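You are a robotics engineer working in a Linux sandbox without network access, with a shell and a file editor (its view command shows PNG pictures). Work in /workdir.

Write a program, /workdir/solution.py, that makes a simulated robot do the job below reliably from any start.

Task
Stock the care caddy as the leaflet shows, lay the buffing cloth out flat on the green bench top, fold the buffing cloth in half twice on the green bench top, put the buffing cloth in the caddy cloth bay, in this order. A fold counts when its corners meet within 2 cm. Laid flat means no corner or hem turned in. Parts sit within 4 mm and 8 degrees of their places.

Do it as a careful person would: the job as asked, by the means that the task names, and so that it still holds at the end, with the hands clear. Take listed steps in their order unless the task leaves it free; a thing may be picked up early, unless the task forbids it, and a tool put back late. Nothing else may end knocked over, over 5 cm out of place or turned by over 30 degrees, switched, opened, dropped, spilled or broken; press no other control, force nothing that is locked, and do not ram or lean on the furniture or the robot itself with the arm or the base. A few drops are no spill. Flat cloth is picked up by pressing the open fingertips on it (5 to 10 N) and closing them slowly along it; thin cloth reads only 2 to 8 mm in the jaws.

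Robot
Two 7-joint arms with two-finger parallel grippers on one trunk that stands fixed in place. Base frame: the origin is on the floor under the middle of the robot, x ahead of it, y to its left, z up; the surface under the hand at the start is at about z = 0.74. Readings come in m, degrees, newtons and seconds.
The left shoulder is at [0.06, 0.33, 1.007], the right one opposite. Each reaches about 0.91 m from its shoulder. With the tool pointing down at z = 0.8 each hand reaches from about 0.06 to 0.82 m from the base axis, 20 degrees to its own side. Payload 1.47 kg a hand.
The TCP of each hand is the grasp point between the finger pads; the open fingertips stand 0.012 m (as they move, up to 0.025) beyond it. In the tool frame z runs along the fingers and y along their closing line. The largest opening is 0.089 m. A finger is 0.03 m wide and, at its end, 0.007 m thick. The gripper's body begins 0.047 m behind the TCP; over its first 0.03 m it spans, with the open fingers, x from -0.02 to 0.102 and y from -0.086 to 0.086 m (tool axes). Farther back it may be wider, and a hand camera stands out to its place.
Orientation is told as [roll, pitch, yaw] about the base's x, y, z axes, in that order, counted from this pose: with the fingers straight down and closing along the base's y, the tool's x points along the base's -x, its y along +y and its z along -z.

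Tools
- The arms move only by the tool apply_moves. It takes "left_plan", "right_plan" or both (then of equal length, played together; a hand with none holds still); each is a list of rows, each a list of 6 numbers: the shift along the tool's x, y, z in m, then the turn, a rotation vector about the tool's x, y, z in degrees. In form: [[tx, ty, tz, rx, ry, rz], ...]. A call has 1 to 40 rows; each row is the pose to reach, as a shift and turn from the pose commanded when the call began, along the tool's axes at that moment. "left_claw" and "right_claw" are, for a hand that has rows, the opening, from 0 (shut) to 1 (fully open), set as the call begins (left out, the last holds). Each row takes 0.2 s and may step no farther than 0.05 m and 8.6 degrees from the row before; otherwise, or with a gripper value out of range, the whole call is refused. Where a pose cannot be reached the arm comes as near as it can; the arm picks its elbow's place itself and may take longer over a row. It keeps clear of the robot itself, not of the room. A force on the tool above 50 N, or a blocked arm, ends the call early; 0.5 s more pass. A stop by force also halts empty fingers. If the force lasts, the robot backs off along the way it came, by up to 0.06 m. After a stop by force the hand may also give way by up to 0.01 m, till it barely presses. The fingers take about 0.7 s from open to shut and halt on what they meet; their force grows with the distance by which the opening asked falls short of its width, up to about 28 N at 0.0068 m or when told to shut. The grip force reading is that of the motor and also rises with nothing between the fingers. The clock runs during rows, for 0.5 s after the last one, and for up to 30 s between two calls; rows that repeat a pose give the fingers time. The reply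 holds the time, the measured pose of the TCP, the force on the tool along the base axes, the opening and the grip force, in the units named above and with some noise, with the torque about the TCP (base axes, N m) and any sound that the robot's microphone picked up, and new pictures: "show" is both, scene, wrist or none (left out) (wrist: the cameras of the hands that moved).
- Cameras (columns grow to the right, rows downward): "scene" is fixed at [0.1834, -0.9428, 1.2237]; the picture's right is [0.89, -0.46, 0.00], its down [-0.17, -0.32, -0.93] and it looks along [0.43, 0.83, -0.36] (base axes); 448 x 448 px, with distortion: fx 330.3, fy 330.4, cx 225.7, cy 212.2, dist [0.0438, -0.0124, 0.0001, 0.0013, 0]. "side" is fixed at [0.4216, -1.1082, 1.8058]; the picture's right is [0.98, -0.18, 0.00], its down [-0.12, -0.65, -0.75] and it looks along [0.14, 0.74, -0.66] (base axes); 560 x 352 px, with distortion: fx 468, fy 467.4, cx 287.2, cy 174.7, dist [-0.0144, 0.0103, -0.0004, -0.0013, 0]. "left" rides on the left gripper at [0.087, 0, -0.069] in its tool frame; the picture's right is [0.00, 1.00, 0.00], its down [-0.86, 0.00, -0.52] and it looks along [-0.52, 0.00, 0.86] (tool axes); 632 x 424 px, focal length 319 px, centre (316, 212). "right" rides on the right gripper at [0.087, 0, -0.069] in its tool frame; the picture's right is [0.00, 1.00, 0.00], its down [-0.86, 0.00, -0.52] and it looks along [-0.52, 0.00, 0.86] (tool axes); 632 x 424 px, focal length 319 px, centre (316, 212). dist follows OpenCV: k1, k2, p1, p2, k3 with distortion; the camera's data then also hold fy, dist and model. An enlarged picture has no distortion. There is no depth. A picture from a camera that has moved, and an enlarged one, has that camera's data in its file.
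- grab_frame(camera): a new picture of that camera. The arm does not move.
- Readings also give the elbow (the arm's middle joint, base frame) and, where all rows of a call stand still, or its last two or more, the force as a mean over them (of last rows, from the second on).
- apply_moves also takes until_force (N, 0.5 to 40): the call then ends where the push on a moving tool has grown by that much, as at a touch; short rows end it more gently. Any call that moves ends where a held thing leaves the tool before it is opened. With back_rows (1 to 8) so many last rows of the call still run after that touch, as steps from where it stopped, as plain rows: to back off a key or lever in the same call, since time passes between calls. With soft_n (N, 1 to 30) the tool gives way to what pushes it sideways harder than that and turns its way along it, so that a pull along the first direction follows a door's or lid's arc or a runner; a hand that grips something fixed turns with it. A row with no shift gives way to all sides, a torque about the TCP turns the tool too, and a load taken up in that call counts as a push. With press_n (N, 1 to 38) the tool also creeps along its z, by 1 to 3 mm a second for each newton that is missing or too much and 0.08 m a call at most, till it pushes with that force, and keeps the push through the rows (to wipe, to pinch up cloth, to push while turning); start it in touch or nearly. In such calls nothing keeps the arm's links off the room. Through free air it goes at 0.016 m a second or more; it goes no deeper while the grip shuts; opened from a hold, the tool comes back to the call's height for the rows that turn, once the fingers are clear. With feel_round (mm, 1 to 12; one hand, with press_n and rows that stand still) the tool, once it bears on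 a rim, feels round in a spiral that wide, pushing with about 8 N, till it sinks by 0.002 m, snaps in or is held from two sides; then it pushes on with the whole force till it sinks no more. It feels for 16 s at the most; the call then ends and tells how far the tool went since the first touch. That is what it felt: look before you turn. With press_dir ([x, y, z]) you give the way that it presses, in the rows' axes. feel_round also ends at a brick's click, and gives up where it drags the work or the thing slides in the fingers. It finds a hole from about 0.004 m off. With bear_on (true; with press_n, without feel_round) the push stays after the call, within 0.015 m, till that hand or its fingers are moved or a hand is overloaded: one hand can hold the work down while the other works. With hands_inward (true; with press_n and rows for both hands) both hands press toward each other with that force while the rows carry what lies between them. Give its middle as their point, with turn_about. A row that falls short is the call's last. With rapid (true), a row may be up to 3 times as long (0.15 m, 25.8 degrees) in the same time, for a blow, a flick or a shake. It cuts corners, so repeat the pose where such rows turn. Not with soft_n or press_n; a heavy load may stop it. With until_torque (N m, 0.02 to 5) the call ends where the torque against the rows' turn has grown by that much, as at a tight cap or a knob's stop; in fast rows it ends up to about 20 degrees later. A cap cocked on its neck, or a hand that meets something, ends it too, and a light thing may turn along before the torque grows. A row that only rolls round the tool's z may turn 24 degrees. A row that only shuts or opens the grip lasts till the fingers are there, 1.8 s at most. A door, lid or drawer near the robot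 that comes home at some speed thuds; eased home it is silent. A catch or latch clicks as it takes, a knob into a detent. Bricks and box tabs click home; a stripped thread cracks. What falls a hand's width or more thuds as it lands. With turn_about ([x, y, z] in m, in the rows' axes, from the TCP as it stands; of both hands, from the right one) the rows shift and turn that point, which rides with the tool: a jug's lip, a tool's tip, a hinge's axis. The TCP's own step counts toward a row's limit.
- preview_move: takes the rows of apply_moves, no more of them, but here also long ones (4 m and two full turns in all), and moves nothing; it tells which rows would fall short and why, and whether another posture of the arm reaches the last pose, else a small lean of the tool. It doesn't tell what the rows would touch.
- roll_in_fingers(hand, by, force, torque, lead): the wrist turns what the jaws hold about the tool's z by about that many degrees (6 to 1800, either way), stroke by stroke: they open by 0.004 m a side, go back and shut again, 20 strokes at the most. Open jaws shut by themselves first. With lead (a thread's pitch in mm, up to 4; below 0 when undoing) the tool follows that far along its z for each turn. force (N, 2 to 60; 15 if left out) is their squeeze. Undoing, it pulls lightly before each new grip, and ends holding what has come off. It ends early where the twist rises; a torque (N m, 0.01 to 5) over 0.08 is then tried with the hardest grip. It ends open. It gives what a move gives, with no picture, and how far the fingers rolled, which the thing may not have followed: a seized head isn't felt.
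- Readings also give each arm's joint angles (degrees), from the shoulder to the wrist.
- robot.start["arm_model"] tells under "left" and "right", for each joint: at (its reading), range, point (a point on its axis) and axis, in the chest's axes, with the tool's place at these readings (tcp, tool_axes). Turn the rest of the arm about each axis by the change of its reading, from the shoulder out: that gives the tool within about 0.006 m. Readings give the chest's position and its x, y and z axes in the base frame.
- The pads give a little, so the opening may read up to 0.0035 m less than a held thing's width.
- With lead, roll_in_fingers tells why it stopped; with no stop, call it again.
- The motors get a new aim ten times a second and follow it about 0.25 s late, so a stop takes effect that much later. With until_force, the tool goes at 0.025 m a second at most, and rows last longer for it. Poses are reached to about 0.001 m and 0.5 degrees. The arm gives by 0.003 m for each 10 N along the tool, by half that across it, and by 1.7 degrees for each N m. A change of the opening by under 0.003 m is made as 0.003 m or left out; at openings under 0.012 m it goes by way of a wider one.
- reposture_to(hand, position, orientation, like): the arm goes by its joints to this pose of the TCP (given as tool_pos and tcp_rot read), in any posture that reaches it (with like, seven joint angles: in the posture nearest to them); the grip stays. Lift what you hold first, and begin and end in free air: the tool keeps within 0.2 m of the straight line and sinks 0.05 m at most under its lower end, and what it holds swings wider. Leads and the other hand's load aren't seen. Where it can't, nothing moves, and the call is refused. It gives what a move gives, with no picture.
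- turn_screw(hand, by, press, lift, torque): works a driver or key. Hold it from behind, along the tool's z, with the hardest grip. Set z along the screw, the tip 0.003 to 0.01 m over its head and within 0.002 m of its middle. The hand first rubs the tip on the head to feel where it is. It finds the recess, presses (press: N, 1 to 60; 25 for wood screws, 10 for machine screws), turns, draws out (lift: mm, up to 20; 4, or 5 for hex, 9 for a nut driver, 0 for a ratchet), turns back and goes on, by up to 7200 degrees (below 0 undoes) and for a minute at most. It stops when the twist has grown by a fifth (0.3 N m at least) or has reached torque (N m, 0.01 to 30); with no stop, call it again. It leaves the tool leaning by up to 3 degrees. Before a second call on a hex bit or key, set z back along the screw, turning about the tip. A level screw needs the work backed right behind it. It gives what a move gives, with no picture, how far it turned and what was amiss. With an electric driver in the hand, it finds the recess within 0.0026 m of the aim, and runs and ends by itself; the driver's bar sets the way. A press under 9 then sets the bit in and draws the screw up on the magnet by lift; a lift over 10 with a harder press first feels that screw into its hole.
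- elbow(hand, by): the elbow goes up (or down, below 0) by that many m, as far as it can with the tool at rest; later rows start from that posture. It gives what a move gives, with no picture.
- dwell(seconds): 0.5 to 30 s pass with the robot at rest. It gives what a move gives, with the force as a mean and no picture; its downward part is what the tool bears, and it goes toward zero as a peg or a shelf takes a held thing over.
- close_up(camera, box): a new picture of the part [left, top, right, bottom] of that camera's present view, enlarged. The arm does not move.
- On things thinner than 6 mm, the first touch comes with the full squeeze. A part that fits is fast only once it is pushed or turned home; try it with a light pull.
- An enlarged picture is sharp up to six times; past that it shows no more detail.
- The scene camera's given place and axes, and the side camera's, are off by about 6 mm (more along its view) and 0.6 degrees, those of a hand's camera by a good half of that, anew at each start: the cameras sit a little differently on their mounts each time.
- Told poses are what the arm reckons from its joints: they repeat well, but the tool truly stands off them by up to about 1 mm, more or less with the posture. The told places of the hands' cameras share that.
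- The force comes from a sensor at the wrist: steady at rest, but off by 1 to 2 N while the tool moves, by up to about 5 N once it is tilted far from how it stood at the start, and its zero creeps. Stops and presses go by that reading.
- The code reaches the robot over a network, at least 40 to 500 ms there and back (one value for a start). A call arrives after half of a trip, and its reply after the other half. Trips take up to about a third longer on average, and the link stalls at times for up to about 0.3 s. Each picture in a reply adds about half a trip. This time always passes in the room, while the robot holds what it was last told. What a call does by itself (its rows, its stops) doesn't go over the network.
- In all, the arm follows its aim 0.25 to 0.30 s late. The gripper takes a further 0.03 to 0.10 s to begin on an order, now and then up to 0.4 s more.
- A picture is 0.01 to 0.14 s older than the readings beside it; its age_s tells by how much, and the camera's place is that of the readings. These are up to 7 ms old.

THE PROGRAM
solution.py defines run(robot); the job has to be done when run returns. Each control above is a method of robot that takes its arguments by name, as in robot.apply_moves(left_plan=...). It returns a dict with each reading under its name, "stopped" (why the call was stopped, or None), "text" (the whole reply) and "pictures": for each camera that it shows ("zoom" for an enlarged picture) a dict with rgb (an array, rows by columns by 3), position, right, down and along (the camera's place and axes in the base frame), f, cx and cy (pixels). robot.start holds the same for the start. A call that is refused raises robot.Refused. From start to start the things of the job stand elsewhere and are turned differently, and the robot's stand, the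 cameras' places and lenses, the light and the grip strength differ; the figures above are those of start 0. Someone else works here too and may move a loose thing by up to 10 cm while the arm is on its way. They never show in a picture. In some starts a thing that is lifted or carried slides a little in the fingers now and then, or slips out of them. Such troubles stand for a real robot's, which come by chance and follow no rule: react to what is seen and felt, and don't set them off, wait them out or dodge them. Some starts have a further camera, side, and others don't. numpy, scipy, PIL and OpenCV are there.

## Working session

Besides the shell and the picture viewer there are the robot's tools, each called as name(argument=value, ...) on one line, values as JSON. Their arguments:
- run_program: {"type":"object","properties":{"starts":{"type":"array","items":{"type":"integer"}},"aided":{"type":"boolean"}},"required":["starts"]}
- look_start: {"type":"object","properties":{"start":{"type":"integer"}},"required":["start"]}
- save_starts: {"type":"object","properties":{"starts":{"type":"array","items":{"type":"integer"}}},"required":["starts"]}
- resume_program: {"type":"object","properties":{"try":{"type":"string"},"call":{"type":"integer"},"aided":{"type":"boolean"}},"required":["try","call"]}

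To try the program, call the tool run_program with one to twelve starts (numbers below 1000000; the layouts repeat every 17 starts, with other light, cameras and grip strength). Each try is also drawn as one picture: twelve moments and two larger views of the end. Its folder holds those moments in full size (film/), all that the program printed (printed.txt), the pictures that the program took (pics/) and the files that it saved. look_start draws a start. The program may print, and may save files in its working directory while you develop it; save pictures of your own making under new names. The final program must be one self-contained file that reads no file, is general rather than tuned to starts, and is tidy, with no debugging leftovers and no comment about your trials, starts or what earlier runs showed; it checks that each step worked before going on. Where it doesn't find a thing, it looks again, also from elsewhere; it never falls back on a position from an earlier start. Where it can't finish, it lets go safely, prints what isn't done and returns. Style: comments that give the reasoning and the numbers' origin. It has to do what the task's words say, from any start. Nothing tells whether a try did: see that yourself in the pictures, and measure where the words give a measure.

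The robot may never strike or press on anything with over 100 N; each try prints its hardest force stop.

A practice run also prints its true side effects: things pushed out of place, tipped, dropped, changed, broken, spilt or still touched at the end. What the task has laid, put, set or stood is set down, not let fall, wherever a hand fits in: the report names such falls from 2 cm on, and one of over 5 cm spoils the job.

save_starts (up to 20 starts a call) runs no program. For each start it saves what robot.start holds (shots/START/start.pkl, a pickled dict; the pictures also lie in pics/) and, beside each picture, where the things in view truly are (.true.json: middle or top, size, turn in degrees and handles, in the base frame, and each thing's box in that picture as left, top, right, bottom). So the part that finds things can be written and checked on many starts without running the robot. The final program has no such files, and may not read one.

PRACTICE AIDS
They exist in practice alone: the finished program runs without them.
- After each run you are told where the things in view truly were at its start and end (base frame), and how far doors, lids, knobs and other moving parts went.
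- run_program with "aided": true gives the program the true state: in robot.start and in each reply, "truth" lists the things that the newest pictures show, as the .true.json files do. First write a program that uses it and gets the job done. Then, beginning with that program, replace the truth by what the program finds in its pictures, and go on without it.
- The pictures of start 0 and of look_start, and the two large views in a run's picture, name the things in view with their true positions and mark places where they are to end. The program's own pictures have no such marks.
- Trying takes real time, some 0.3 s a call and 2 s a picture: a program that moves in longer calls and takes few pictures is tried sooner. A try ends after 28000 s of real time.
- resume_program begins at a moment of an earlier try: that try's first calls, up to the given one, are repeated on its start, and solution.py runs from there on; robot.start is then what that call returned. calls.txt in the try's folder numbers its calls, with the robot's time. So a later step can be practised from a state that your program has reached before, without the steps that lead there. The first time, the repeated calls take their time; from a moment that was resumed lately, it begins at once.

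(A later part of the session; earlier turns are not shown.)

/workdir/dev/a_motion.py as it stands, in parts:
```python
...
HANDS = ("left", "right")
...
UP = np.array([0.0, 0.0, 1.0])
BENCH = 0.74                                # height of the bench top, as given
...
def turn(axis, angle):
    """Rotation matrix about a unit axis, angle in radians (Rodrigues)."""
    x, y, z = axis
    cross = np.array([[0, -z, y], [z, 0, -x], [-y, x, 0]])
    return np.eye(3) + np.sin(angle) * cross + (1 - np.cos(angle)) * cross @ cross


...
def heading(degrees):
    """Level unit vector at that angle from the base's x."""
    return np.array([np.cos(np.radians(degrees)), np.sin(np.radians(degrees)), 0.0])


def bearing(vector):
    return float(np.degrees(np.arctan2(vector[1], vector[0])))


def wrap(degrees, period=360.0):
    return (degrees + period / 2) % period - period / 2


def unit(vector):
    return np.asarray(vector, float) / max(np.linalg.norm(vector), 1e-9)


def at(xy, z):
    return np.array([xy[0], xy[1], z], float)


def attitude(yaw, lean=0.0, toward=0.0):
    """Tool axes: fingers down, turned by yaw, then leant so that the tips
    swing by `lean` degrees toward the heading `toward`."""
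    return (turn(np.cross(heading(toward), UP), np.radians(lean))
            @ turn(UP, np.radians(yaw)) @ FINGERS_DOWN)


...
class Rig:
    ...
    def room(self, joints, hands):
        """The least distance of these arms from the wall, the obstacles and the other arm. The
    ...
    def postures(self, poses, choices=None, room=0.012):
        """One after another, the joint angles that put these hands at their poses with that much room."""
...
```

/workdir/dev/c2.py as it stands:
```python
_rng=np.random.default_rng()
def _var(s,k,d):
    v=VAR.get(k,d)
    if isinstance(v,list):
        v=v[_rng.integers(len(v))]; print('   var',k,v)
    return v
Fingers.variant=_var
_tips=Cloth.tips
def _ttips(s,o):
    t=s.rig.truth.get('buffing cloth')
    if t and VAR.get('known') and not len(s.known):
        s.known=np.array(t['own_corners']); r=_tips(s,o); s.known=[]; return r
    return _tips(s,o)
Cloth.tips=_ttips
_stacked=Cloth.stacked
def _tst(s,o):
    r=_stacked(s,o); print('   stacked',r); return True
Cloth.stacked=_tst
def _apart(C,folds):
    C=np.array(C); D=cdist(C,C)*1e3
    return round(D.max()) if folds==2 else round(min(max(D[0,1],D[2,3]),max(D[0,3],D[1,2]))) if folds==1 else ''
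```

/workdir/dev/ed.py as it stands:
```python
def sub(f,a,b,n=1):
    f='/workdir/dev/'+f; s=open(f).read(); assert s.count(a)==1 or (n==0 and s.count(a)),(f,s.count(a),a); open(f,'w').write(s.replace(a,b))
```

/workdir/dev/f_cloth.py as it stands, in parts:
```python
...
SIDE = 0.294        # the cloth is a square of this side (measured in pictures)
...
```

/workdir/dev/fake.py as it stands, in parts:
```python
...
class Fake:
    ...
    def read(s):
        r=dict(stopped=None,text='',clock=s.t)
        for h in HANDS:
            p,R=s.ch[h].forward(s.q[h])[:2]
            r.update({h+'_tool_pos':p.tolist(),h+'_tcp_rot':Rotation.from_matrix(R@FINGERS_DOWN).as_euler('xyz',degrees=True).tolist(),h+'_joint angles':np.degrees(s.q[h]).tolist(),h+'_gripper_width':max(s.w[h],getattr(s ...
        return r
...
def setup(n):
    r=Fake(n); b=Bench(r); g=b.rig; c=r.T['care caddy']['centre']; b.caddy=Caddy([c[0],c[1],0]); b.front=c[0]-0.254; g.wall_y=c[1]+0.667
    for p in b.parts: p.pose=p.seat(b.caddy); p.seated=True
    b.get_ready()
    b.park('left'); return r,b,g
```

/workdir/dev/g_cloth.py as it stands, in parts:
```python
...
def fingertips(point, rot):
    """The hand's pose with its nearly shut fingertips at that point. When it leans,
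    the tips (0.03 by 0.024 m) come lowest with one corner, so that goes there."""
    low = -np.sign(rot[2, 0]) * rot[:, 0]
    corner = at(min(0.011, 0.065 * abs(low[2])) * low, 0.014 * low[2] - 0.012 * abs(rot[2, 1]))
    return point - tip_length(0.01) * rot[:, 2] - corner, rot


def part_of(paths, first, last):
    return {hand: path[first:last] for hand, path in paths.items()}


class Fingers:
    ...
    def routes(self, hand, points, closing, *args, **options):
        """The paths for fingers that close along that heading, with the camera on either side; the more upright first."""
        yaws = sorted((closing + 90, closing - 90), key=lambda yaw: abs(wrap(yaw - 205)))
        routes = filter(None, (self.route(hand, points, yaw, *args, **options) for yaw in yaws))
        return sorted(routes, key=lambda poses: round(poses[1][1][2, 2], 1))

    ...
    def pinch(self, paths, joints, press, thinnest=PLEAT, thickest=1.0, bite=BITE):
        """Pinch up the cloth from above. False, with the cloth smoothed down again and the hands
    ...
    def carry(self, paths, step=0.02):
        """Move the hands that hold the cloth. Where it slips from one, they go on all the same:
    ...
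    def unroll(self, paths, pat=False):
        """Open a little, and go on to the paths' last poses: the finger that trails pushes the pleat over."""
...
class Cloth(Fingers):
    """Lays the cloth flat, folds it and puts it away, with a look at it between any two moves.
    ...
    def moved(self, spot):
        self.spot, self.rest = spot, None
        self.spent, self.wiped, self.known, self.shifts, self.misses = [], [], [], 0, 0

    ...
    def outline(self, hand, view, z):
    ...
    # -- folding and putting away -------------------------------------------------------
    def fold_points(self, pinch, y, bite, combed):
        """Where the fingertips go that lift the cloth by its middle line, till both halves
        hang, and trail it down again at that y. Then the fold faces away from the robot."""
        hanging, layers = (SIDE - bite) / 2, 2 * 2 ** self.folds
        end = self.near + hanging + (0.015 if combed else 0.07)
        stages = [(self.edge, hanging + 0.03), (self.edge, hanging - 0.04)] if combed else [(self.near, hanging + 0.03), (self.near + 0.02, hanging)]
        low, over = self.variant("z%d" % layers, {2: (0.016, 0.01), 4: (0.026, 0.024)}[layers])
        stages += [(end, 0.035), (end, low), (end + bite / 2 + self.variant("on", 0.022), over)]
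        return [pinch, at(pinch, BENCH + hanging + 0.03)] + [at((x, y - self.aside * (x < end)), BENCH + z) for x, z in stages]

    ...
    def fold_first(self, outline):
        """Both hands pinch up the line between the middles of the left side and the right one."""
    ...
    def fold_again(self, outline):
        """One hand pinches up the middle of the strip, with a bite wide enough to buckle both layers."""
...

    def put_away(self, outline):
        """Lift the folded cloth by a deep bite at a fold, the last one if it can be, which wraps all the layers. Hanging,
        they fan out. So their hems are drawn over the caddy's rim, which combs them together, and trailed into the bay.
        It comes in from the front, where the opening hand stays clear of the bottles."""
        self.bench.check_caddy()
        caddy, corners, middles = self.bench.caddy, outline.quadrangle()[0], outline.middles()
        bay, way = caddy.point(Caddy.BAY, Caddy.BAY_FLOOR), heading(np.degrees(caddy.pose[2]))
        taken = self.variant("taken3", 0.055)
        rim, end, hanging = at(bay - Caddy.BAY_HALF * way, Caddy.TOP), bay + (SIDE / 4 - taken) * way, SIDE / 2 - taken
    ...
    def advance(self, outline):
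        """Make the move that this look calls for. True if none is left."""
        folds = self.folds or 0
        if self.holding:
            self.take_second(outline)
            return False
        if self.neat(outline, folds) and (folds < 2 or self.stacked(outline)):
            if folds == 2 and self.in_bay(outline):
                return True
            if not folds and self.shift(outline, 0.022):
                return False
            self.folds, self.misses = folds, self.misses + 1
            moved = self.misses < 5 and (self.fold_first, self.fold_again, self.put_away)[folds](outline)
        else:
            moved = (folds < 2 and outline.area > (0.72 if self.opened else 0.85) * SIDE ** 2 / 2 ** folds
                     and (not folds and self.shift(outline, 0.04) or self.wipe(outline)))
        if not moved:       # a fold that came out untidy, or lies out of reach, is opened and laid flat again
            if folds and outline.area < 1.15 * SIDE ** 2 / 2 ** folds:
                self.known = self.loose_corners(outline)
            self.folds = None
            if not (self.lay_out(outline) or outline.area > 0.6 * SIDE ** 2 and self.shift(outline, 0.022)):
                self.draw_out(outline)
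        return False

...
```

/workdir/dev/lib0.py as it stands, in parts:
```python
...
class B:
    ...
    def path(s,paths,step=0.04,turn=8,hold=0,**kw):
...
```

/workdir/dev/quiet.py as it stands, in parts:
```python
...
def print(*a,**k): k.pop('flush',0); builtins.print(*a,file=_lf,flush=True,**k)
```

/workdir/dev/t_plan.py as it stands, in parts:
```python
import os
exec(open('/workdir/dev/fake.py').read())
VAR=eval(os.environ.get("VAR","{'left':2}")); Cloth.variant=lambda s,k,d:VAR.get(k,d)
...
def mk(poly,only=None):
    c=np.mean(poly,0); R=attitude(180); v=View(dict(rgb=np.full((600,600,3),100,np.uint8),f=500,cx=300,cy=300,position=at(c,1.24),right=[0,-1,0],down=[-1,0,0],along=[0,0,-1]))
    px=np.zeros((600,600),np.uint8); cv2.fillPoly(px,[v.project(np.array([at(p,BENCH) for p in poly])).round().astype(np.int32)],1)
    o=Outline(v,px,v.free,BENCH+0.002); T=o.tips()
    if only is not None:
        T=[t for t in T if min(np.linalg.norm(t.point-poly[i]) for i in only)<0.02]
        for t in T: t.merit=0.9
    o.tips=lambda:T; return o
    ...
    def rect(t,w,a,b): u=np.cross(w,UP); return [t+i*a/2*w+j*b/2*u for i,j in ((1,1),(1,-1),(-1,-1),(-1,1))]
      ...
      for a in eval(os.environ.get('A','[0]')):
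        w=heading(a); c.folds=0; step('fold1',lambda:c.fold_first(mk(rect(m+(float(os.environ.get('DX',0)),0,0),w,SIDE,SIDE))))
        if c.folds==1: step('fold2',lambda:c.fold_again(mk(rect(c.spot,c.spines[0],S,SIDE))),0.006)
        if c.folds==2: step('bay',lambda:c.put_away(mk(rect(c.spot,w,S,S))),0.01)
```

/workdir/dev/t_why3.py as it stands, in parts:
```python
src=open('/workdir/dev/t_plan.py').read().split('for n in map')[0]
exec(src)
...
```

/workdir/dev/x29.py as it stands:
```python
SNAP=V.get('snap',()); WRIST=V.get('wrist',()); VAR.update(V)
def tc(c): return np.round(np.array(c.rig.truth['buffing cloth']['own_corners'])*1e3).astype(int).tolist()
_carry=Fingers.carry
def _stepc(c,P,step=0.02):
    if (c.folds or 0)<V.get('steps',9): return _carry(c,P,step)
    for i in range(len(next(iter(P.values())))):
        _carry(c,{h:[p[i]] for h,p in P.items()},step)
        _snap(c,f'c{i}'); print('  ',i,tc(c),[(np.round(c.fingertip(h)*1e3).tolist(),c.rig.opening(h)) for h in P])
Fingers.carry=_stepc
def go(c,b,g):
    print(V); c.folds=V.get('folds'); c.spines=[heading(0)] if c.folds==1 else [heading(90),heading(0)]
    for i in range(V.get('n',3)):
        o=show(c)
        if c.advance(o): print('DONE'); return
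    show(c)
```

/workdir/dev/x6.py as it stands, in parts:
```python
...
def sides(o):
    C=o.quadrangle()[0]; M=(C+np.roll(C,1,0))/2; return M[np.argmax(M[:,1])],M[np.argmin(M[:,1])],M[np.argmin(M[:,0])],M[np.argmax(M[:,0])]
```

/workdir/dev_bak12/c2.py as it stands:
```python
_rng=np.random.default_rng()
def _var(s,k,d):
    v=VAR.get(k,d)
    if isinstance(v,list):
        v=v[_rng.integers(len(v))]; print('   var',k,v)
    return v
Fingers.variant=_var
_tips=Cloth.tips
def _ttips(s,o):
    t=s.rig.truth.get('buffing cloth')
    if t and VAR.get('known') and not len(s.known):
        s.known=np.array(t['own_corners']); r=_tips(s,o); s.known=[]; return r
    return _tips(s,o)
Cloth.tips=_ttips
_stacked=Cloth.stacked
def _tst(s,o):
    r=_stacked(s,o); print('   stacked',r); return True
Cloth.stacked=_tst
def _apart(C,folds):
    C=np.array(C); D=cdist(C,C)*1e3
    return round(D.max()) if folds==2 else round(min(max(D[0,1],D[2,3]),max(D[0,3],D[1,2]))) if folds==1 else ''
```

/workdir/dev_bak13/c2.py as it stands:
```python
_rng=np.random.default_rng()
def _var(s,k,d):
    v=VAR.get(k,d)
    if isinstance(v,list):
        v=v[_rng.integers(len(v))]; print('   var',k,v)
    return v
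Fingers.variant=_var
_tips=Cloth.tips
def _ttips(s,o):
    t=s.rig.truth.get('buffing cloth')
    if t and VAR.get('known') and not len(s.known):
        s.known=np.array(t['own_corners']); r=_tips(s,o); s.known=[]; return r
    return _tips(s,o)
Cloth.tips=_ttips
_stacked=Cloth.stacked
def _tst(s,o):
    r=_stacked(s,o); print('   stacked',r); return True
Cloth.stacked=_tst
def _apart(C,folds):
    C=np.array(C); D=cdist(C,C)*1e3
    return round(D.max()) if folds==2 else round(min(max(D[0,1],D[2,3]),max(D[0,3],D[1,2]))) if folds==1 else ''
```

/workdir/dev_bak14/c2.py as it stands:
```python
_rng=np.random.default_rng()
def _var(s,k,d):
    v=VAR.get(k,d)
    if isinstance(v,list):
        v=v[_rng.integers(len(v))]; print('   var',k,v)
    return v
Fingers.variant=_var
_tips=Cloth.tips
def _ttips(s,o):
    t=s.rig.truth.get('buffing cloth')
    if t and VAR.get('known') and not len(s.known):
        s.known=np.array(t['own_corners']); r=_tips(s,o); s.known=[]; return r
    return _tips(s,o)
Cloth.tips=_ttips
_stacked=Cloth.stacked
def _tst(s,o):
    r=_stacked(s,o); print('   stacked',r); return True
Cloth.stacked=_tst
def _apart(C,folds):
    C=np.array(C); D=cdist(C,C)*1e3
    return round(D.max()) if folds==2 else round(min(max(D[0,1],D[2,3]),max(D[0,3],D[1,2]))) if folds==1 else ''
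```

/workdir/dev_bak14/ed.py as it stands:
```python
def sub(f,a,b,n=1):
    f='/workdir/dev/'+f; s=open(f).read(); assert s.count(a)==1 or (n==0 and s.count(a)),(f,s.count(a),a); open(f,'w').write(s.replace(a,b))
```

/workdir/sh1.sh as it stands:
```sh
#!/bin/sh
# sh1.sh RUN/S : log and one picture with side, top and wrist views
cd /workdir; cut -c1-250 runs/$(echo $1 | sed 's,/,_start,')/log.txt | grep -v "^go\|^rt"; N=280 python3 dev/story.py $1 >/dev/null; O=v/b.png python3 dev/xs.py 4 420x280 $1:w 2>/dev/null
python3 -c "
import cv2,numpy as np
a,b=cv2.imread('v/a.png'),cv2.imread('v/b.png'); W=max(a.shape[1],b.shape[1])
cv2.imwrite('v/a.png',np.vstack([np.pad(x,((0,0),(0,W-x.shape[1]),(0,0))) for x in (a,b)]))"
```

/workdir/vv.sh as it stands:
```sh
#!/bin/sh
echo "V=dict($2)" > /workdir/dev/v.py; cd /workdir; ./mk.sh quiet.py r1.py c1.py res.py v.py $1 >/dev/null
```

resume_program(try="103_start75", call=243, aided=true)

```text
start 75: the program ran to its end; ended at 493 s after 44 calls; force stops 0; side effects: none; picture: runs/105_start75/film.png
truly, at the start (base frame, m): guitar polish bottle middle [0.365, -0.163, 0.796], turned -120.0 degrees; lemon oil bottle middle [0.333, -0.273, 0.789], turned 77.0 degrees; fret paste tin middle [0.32, 0.146, 0.753], turned -50.0 degrees; string cleaner stick middle [0.285, -0.28, 0.78], turned -107.0 degrees; fret eraser middle [0.343, -0.029, 0.754], turned 161.0 degrees; dusting brush middle [0.342, 0.026, 0.79], turned -79.0 degrees; buffing cloth middle [0.458, 0.246, 0.763], its own corners [[0.409, 0.25, 0.741], [0.428, 0.142, 0.741], [0.392, 0.236, 0.796], [0.547, 0.356, 0.741]], 23% lying open; green bench top top [0.678, 0.135, 0.74], turned 90.0 degrees; caddy cloth bay top [0.532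, -0.036, 0.746], turned 90.0 degrees; care caddy middle [0.532, -0.102, 0.757], turned -90.0 degrees; care kit leaflet middle [0.841, -0.05, 0.873], turned -89.0 degrees
truly, at the end (base frame, m): guitar polish bottle middle [0.598, -0.23, 0.804], turned -121.0 degrees; lemon oil bottle middle [0.598, -0.162, 0.797], turned 136.0 degrees; fret paste tin middle [0.531, -0.231, 0.775], turned 43.0 degrees; string cleaner stick middle [0.536, -0.161, 0.788], turned 173.0 degrees; fret eraser middle [0.467, -0.229, 0.774], turned 90.0 degrees; dusting brush middle [0.473, -0.16, 0.798], turned -80.0 degrees; buffing cloth middle [0.403, 0.256, 0.745], its own corners [[0.325, 0.32, 0.748], [0.309, 0.284, 0.741], [0.342, 0.328, 0.748], [0.34, 0.33, 0.741]], 26% lying open; green bench top top [0.678, 0.135, 0.74], turned 90.0 degrees; caddy cloth bay top [0.532, -0.036, 0.746], turned 90.0 degrees
```

```bash
cd /workdir; ./sh1.sh 105/75
```

```text
{'truth': 30, 'steps': 2, 'n': 1, 'folds': 1, 'wrist': ('ridge', 'shut', 'laid'), 'press2': 13, 'bite2': 0.07, 'bias2': 0.0}
#4 t=432 LOOK folds=1 open=0.51 whole=True bay=0 neat=1 sides [148, 299, 148, 295] stray 6 mid [400, 260] truth [[329, 113, 746], [332, 108, 741], [329, 403, 741], [329, 406, 749]] 0.5 0.755 apart 9
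#7 t=440 again [400, 260, 740] [8, 1]
#16 t=455 ridge l[402, 259, 742] yaw181 ln0 sw-71 F[-0.1, -0.2, 14.5] w34.6
    tc [[332, 130, 746], [335, 126, 741], [331, 383, 741], [331, 386, 749]]
#20 t=464 shut l[400, 260, 743] yaw181 ln0 sw-70 F[-0.3, 1.0, 5.1] w4.6
    tc [[333, 140, 746], [336, 136, 741], [335, 375, 741], [334, 379, 749]]
   0 [[342, 236, 755], [367, 251, 741], [345, 256, 760], [336, 266, 761]] [([400.0, 260.0, 880.0], 0.0046)]
   1 [[210, 346, 778], [214, 313, 752], [217, 343, 779], [226, 350, 780]] [([223.0, 272.0, 889.0], 0.0042)]
   2 [[204, 341, 703], [206, 306, 679], [215, 338, 705], [225, 345, 706]] [([223.0, 270.0, 818.0], 0.0042)]
   3 [[326, 320, 748], [309, 284, 741], [342, 328, 748], [340, 330, 741]] [([438.0, 261.0, 777.0], 0.0042)]
   0 [[324, 320, 747], [309, 284, 741], [342, 328, 747], [340, 330, 741]] [([439.0, 261.0, 766.0], 0.0042)]
#32 t=475 laid l[439, 261, 766] yaw90 ln0 sw-36 F[0.0, 0.0, 0.1] w4.2
    tc [[324, 320, 747], [309, 284, 741], [342, 328, 747], [340, 330, 741]]
#44 t=492 LOOK folds=2 open=0.26 whole=True bay=0 neat=0 sides [177, 151, 135, 150] stray 25 mid [402, 258] truth [[325, 320, 748], [309, 284, 741], [342, 328, 748], [340, 330, 741]] 0.26 0.768 apart 55
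```

View /workdir/v/a.png

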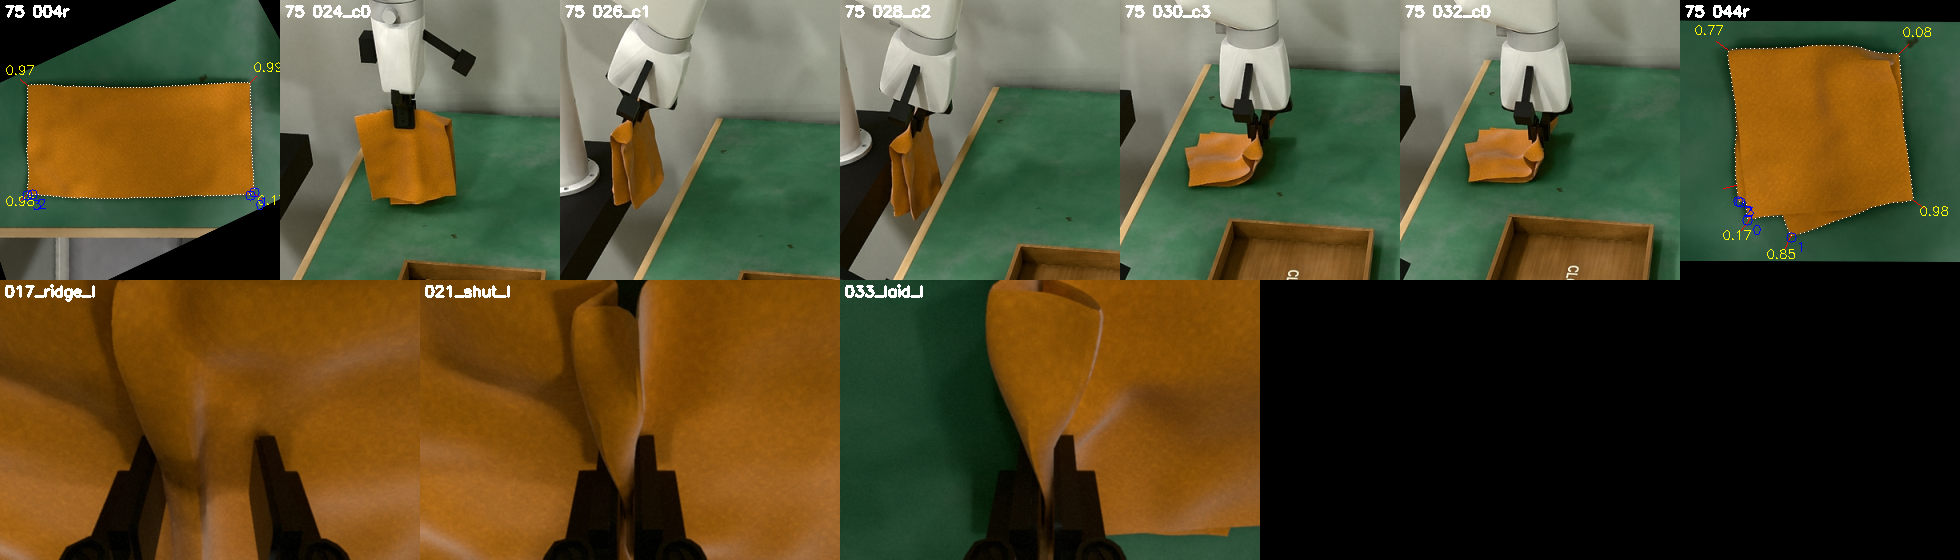

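```bash
cd /workdir && ./vv.sh "x29.py c2.py" "truth=30,steps=2,n=1,folds=1,wrist=('ridge','shut','laid'),press2=13,bite2=0.065,bias2=0.003,along=0.04"
```

```text
(no output)
```

resume_program(try="103_start75", call=243, aided=true)

```text
start 75: the program ran to its end; ended at 486 s after 43 calls; force stops 0; side effects: none; picture: runs/106_start75/film.png
truly, at the start (base frame, m): guitar polish bottle middle [0.365, -0.163, 0.796], turned -120.0 degrees; lemon oil bottle middle [0.333, -0.273, 0.789], turned 77.0 degrees; fret paste tin middle [0.32, 0.146, 0.753], turned -50.0 degrees; string cleaner stick middle [0.285, -0.28, 0.78], turned -107.0 degrees; fret eraser middle [0.343, -0.029, 0.754], turned 161.0 degrees; dusting brush middle [0.342, 0.026, 0.79], turned -79.0 degrees; buffing cloth middle [0.458, 0.246, 0.763], its own corners [[0.409, 0.25, 0.741], [0.428, 0.142, 0.741], [0.392, 0.236, 0.796], [0.547, 0.356, 0.741]], 23% lying open; green bench top top [0.678, 0.135, 0.74], turned 90.0 degrees; caddy cloth bay top [0.532, -0.036, 0.746], turned 90.0 degrees; care caddy middle [0.532, -0.102, 0.757], turned -90.0 degrees; care kit leaflet middle [0.841, -0.05, 0.873], turned -89.0 degrees
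truly, at the end (base frame, m): guitar polish bottle middle [0.598, -0.23, 0.804], turned -121.0 degrees; lemon oil bottle middle [0.598, -0.162, 0.797], turned 136.0 degrees; fret paste tin middle [0.531, -0.231, 0.775], turned 43.0 degrees; string cleaner stick middle [0.536, -0.161, 0.788], turned 173.0 degrees; fret eraser middle [0.467, -0.229, 0.774], turned 90.0 degrees; dusting brush middle [0.473, -0.16, 0.798], turned -80.0 degrees; buffing cloth middle [0.401, 0.236, 0.746], its own corners [[0.376, 0.337, 0.742], [0.326, 0.285, 0.744], [0.349, 0.306, 0.746], [0.351, 0.309, 0.741]], 28% lying open; green bench top top [0.678, 0.135, 0.74], turned 90.0 degrees; caddy cloth bay top [0.532, -0.036, 0.746], turned 90.0 degrees
```

```bash
cd /workdir; ./sh1.sh 106/75
```

```text
{'truth': 30, 'steps': 2, 'n': 1, 'folds': 1, 'wrist': ('ridge', 'shut', 'laid'), 'press2': 13, 'bite2': 0.065, 'bias2': 0.003, 'along': 0.04}
#4 t=433 LOOK folds=1 open=0.51 whole=True bay=0 neat=1 sides [148, 299, 148, 295] stray 6 mid [400, 260] truth [[329, 113, 746], [332, 108, 741], [329, 403, 741], [329, 406, 749]] 0.5 0.755 apart 9
#7 t=440 again [360, 257, 740] [8, 1]
#16 t=453 ridge l[363, 255, 742] yaw181 ln1 sw-71 F[2.1, -0.8, 13.3] w34.6
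    tc [[324, 130, 746], [326, 125, 741], [322, 382, 741], [321, 385, 749]]
#20 t=458 shut l[360, 257, 744] yaw181 ln0 sw-71 F[-0.2, 1.0, 5.6] w3.4
    tc [[295, 157, 746], [303, 141, 741], [320, 367, 741], [319, 370, 749]]
   0 [[281, 245, 807], [335, 268, 759], [324, 269, 764], [317, 279, 769]] [([359.0, 257.0, 881.0], 0.0034)]
   1 [[235, 350, 833], [233, 302, 772], [221, 316, 780], [234, 322, 783]] [([224.0, 271.0, 893.0], 0.0034)]
   2 [[228, 348, 754], [231, 293, 695], [219, 309, 704], [232, 315, 707]] [([223.0, 270.0, 820.0], 0.0034)]
   3 [[382, 335, 741], [327, 285, 744], [350, 306, 747], [352, 309, 741]] [([440.0, 261.0, 776.0], 0.0034)]
   0 [[381, 335, 742], [327, 285, 744], [350, 306, 747], [352, 309, 741]] [([441.0, 262.0, 766.0], 0.0034)]
#32 t=468 laid l[441, 262, 766] yaw90 ln0 sw-30 F[-0.1, 0.1, 0.3] w3.4
    tc [[381, 335, 742], [327, 285, 744], [350, 306, 747], [352, 309, 741]]
#43 t=485 LOOK folds=2 open=0.27 whole=True bay=0 neat=0 sides [185, 174, 150, 130] stray 40 mid [400, 235] truth [[376, 337, 742], [326, 285, 744], [349, 306, 746], [351, 309, 741]] 0.28 0.764 apart 72
```

View /workdir/v/a.png

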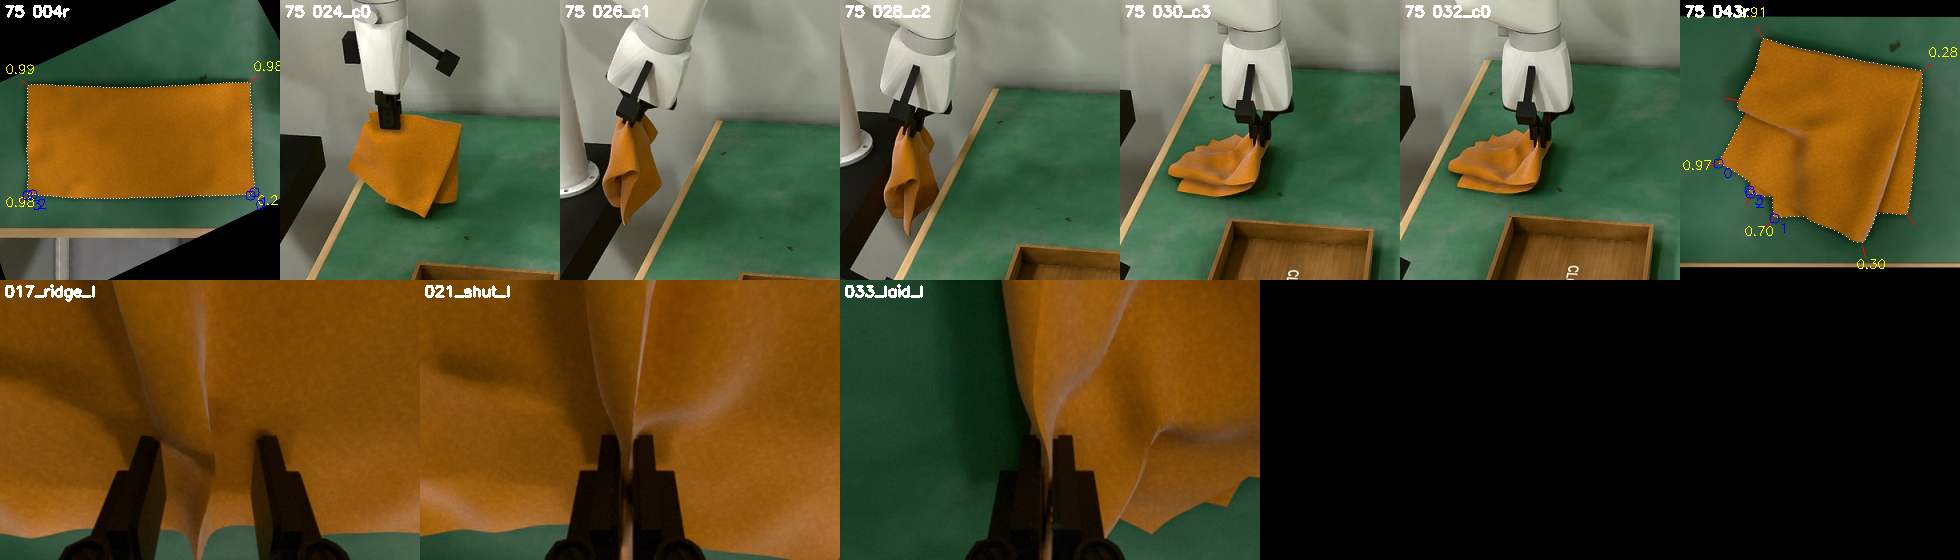

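```bash
cd /workdir && python3 - <<'E'
exec(open('/workdir/dev/ed.py').read())
f='g_cloth.py'
s=open('/workdir/dev/'+f).read()
def cut(a,b):
    i=s.index(a); return s[i:s.index(b,i)]
sub(f,cut('    def fold_points(self','    def put_away('),'''    def fold_points(self, left, right, bite, combed):
        """Where the fingertips go that pinch at these points, lift the cloth till both halves
        hang, come side by side and trail it down again. Then the fold faces away from the robot."""
        hanging, layers = (SIDE - bite) / 2, 2 * 2 ** self.folds
        high, end = hanging + 0.03, self.near + hanging + (0.015 if combed else 0.07)
        low, over = self.variant("z%d" % layers, {2: (0.016, 0.01), 4: (0.026, 0.024)}[layers])
        stages = [(self.edge, high), (self.edge, hanging - 0.04)] if combed else [(self.near, high), (self.near + 0.02, hanging)]
        stages += [(end, 0.035), (end, low), (end + bite / 2 + self.variant("on", 0.022), over)]
        half = np.linalg.norm(left - right) / 2
        stages = [at((x, self.right + 0.02 + half - self.aside * (x < end)), BENCH + z) for x, z in stages]
        lifted, midway = (left + right) / 2 + high * UP, unit(unit(left - right) + heading(90))
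        return {hand: [point, point + high * UP, (lifted + stages[0]) / 2 + side * midway] + [stage + side * heading(90) for stage in stages]
                for hand, point, side in zip(HANDS, (left, right), (half, -half))}

    def fold(self, outline):
        """Both hands pinch up the cloth's middle line at its ends, so each corner hangs straight below a hand."""
        middles = outline.middles()
        lines = [pair for ends in (middles[0::2], middles[1::2]) for pair in (ends, ends[::-1])]
        lines = [(a, b) for a, b in lines if (a - b)[1] > -0.05 and (not self.folds or np.linalg.norm(a - b) < 0.75 * SIDE)]
        # Two layers take a wider bite to buckle. Across the strip the wrists have to lean apart.
        bite, press, thinnest, leans = ((self.BITE, self.PRESS, self.PLEAT, (0,)),
                                        (self.variant("bite2", 0.065), self.variant("press2", 13), 0.0028, (12, 16, 20)))[self.folds]
        for combed, least, (left, right) in itertools.product(self.variant("combs", (True, False)), leans,
                                                              sorted(lines, key=lambda ends: (ends[1] - ends[0])[1])):
            line, turned = unit(left - right), wrap(90 - bearing(left - right))
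            # The fingers stand 2 mm within the sides. The half that will lie beneath
            # is given a little more, which it takes up in the bend at the fingertips.
            bias = self.variant("bias%d" % (self.folds + 1), (0.001, 0.003)[self.folds]) * np.cross(UP, line)
            points = self.fold_points(at(left - 0.017 * line + bias, BENCH), at(right + 0.017 * line + bias, BENCH), bite, combed)
            plan = self.plan({hand: self.routes(hand, points[hand], -turned, turned, (bite, 0.02), turning=(2, 4),
                                                **{"partner": partner - turned, "least": least} if least else {})
                              for hand, partner in zip(HANDS, (-90, 90))})
            if plan is None:
                continue
            paths = plan[0]
            self.debug(("fold", "again")[self.folds], [], (turned / 1e3, combed / 1e3, least / 1e3))
            if self.pinch(*plan, press, thinnest, bite=bite):
                self.moved(at(np.mean([path[-2] for path in points.values()], 0) - (0.05, 0, 0), BENCH))
                self.spines = [turn(UP, np.radians(turned)) @ spine for spine in self.spines[:self.folds]] + [heading(0)]
                self.folds += 1
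                self.carry(part_of(paths, 2, -2), step=0.03)
                self.carry(part_of(paths, -2, -1))
                self.unroll(paths, pat=True)
            return True
        return False

''')
sub(f,'(self.fold_first, self.fold_again, self.put_away)[folds](outline)','(self.fold if folds < 2 else self.put_away)(outline)')
sub('t_plan.py',"c.fold_first(","c.fold(")
sub('t_plan.py',"c.fold_again(mk(rect(c.spot,c.spines[0],S,SIDE)))","c.fold(mk(rect(c.spot,c.spines[0],S,SIDE) if not os.environ.get('Y') else rect(m+eval(os.environ['Y']),heading(90),S,SIDE)))")
E
cd /workdir; (W=f python3 dev/t_plan.py 0 5 7 8 12 2>&1 > /tmp/a.txt &  W=f python3 dev/t_plan.py 15 1 11 10 2 > /tmp/b.txt 2>&1; wait); cat /tmp/a.txt /tmp/b.txt | grep -v "fold1\|bay" | cut -c1-220
```

```text
start 0 0.278 0.014 [ 0.762 -0.12   0.247]
  fold2 view r [ 0.03 -0.08] -> False cpu4.4 sim9 rep0
start 5 0.278 0.064 [ 0.737  0.028 -0.015]
  fold2 view r [ 0.02 -0.07] -> False cpu5.1 sim8 rep0
start 7 0.278 0.114 [ 0.745 -0.06  -0.007]
  fold2 view r [ 0.02 -0.07] -> False cpu5.6 sim8 rep0
start 8 0.328 0.064 [ 0.713 -0.112 -0.037]
  fold2 view r [ 0.03 -0.08] -> False cpu6.0 sim9 rep0
start 12 0.278 0.214 [0.72  0.064 0.314]
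  fold2 view r [ 0.02 -0.15] -> False cpu9.9 sim8 rep0
start 15 0.228 0.064 [0.654 0.028 0.105]
  fold2 view r [ 0.02 -0.07] -> False cpu4.8 sim8 rep0
start 1 0.378 0.014 [ 0.827 -0.004  0.382]
  fold2 view r [ 0.03 -0.08] -> False cpu6.3 sim9 rep0
start 11 0.378 0.114 [0.837 0.076 0.247]
  fold2 view r [ 0.02 -0.07] -> False cpu7.4 sim8 rep0
start 10 0.428 0.014 [ 0.885 -0.14   0.232]
  fold2 view r [0.02 0.01] -> False cpu6.3 sim8 rep0
start 2 0.328 0.014 [ 0.795 -0.02  -0.157]
  fold2 view r [ 0.03 -0.08] -> False cpu5.1 sim9 rep0
```

```bash
cd /workdir && cat > dev/t_two.py <<'E'
src=open('/workdir/dev/t_plan.py').read().split('for n in map')[0]
exec(src)
n=int(sys.argv[1]); r,b,g=setup(n); c=Cloth(b); print(c.front,c.right,g.wall_y)
def best(centre,ang,lean,sep=0.113):
    P={h:fingertips(centre+s*sep/2*heading(ang),attitude(ang+(0 if h=='left' else 180),lean,ang+(180 if h=='left' else 0))) for h,s in zip(HANDS,(1,-1))}
    out=-9; 
    for J in g.postures(P,room=-1): 
        x=g.room(J,HANDS)
        if x>out: out=x
    return round(out*1e3)
for x,y in ((c.near+0.09,c.right+0.15),(c.near+0.15,c.right+0.09),(c.near+0.15,c.right+0.2)):
  print(round(x,2),round(y,2))
  for ang in (0,30,60,90,120,150,180): print('  ang',ang,[best(at((x,y),BENCH),ang,l) for l in (12,16,20,25,30)])
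E
(python3 dev/t_two.py 7 > /tmp/a.txt & python3 dev/t_two.py 10 > /tmp/b.txt; wait); paste /tmp/a.txt /tmp/b.txt
```

```text
0.278 0.11400000000000002 0.5650000000000001	0.42800000000000005 0.013999999999999999 0.465
0.4 0.26	0.55 0.16
  ang 0 [-9000, -9000, -9000, -9000, -9000]	  ang 0 [-9000, -9000, -9000, -9000, -9000]
  ang 30 [-9000, -9000, -9000, -9000, -9000]	  ang 30 [-30, -12, -8, -11, -6]
  ang 60 [-9000, -9000, -9000, -9000, -9000]	  ang 60 [-30, -12, -8, -41, -45]
  ang 90 [-30, -12, -9000, -9000, -9000]	  ang 90 [-30, -12, -8, -11, -6]
  ang 120 [-30, -12, -8, -11, -6]	  ang 120 [-30, -12, -8, -11, -6]
  ang 150 [-29, -12, -8, -11, -6]	  ang 150 [-9000, -9000, -9000, -9000, -9000]
  ang 180 [-9000, -9000, -9000, -9000, -9000]	  ang 180 [-9000, -9000, -9000, -9000, -9000]
0.46 0.2	0.61 0.1
  ang 0 [-30, -12, -9000, -9000, -9000]	  ang 0 [-9000, -9000, -9000, -9000, -9000]
  ang 30 [-30, -12, -8, -11, -6]	  ang 30 [-30, -12, -8, -11, -9000]
  ang 60 [-9000, -9000, -8, -11, -6]	  ang 60 [-30, -12, -8, -11, -6]
  ang 90 [-30, -12, -8, -11, -9000]	  ang 90 [-30, -12, -8, -11, -6]
  ang 120 [-30, -12, -8, -11, -6]	  ang 120 [-30, -12, -8, -11, -6]
  ang 150 [-30, -12, -8, -11, -6]	  ang 150 [-9000, -9000, -9000, -9000, -9000]
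  ang 180 [-9000, -9000, -9000, -9000, -9000]	  ang 180 [-9000, -9000, -9000, -9000, -9000]
0.46 0.31	0.61 0.21
  ang 0 [-81, -82, -79, -9000, -9000]	  ang 0 [-9000, -9000, -9000, -9000, -9000]
  ang 30 [-30, -9000, -43, -40, -37]	  ang 30 [-30, -12, -35, -20, -6]
  ang 60 [-9000, -9000, -8, -11, -6]	  ang 60 [-30, -12, -8, -46, -50]
  ang 90 [-30, -12, -9000, -9000, -9000]	  ang 90 [-30, -12, -8, -11, -6]
  ang 120 [-30, -12, -8, -11, -6]	  ang 120 [-9000, -9000, -9000, -9000, -9000]
  ang 150 [-9000, -9000, -9000, -9000, -9000]	  ang 150 [-9000, -9000, -9000, -9000, -9000]
  ang 180 [-9000, -9000, -9000, -9000, -9000]	  ang 180 [-9000, -9000, -9000, -9000, -9000]
```

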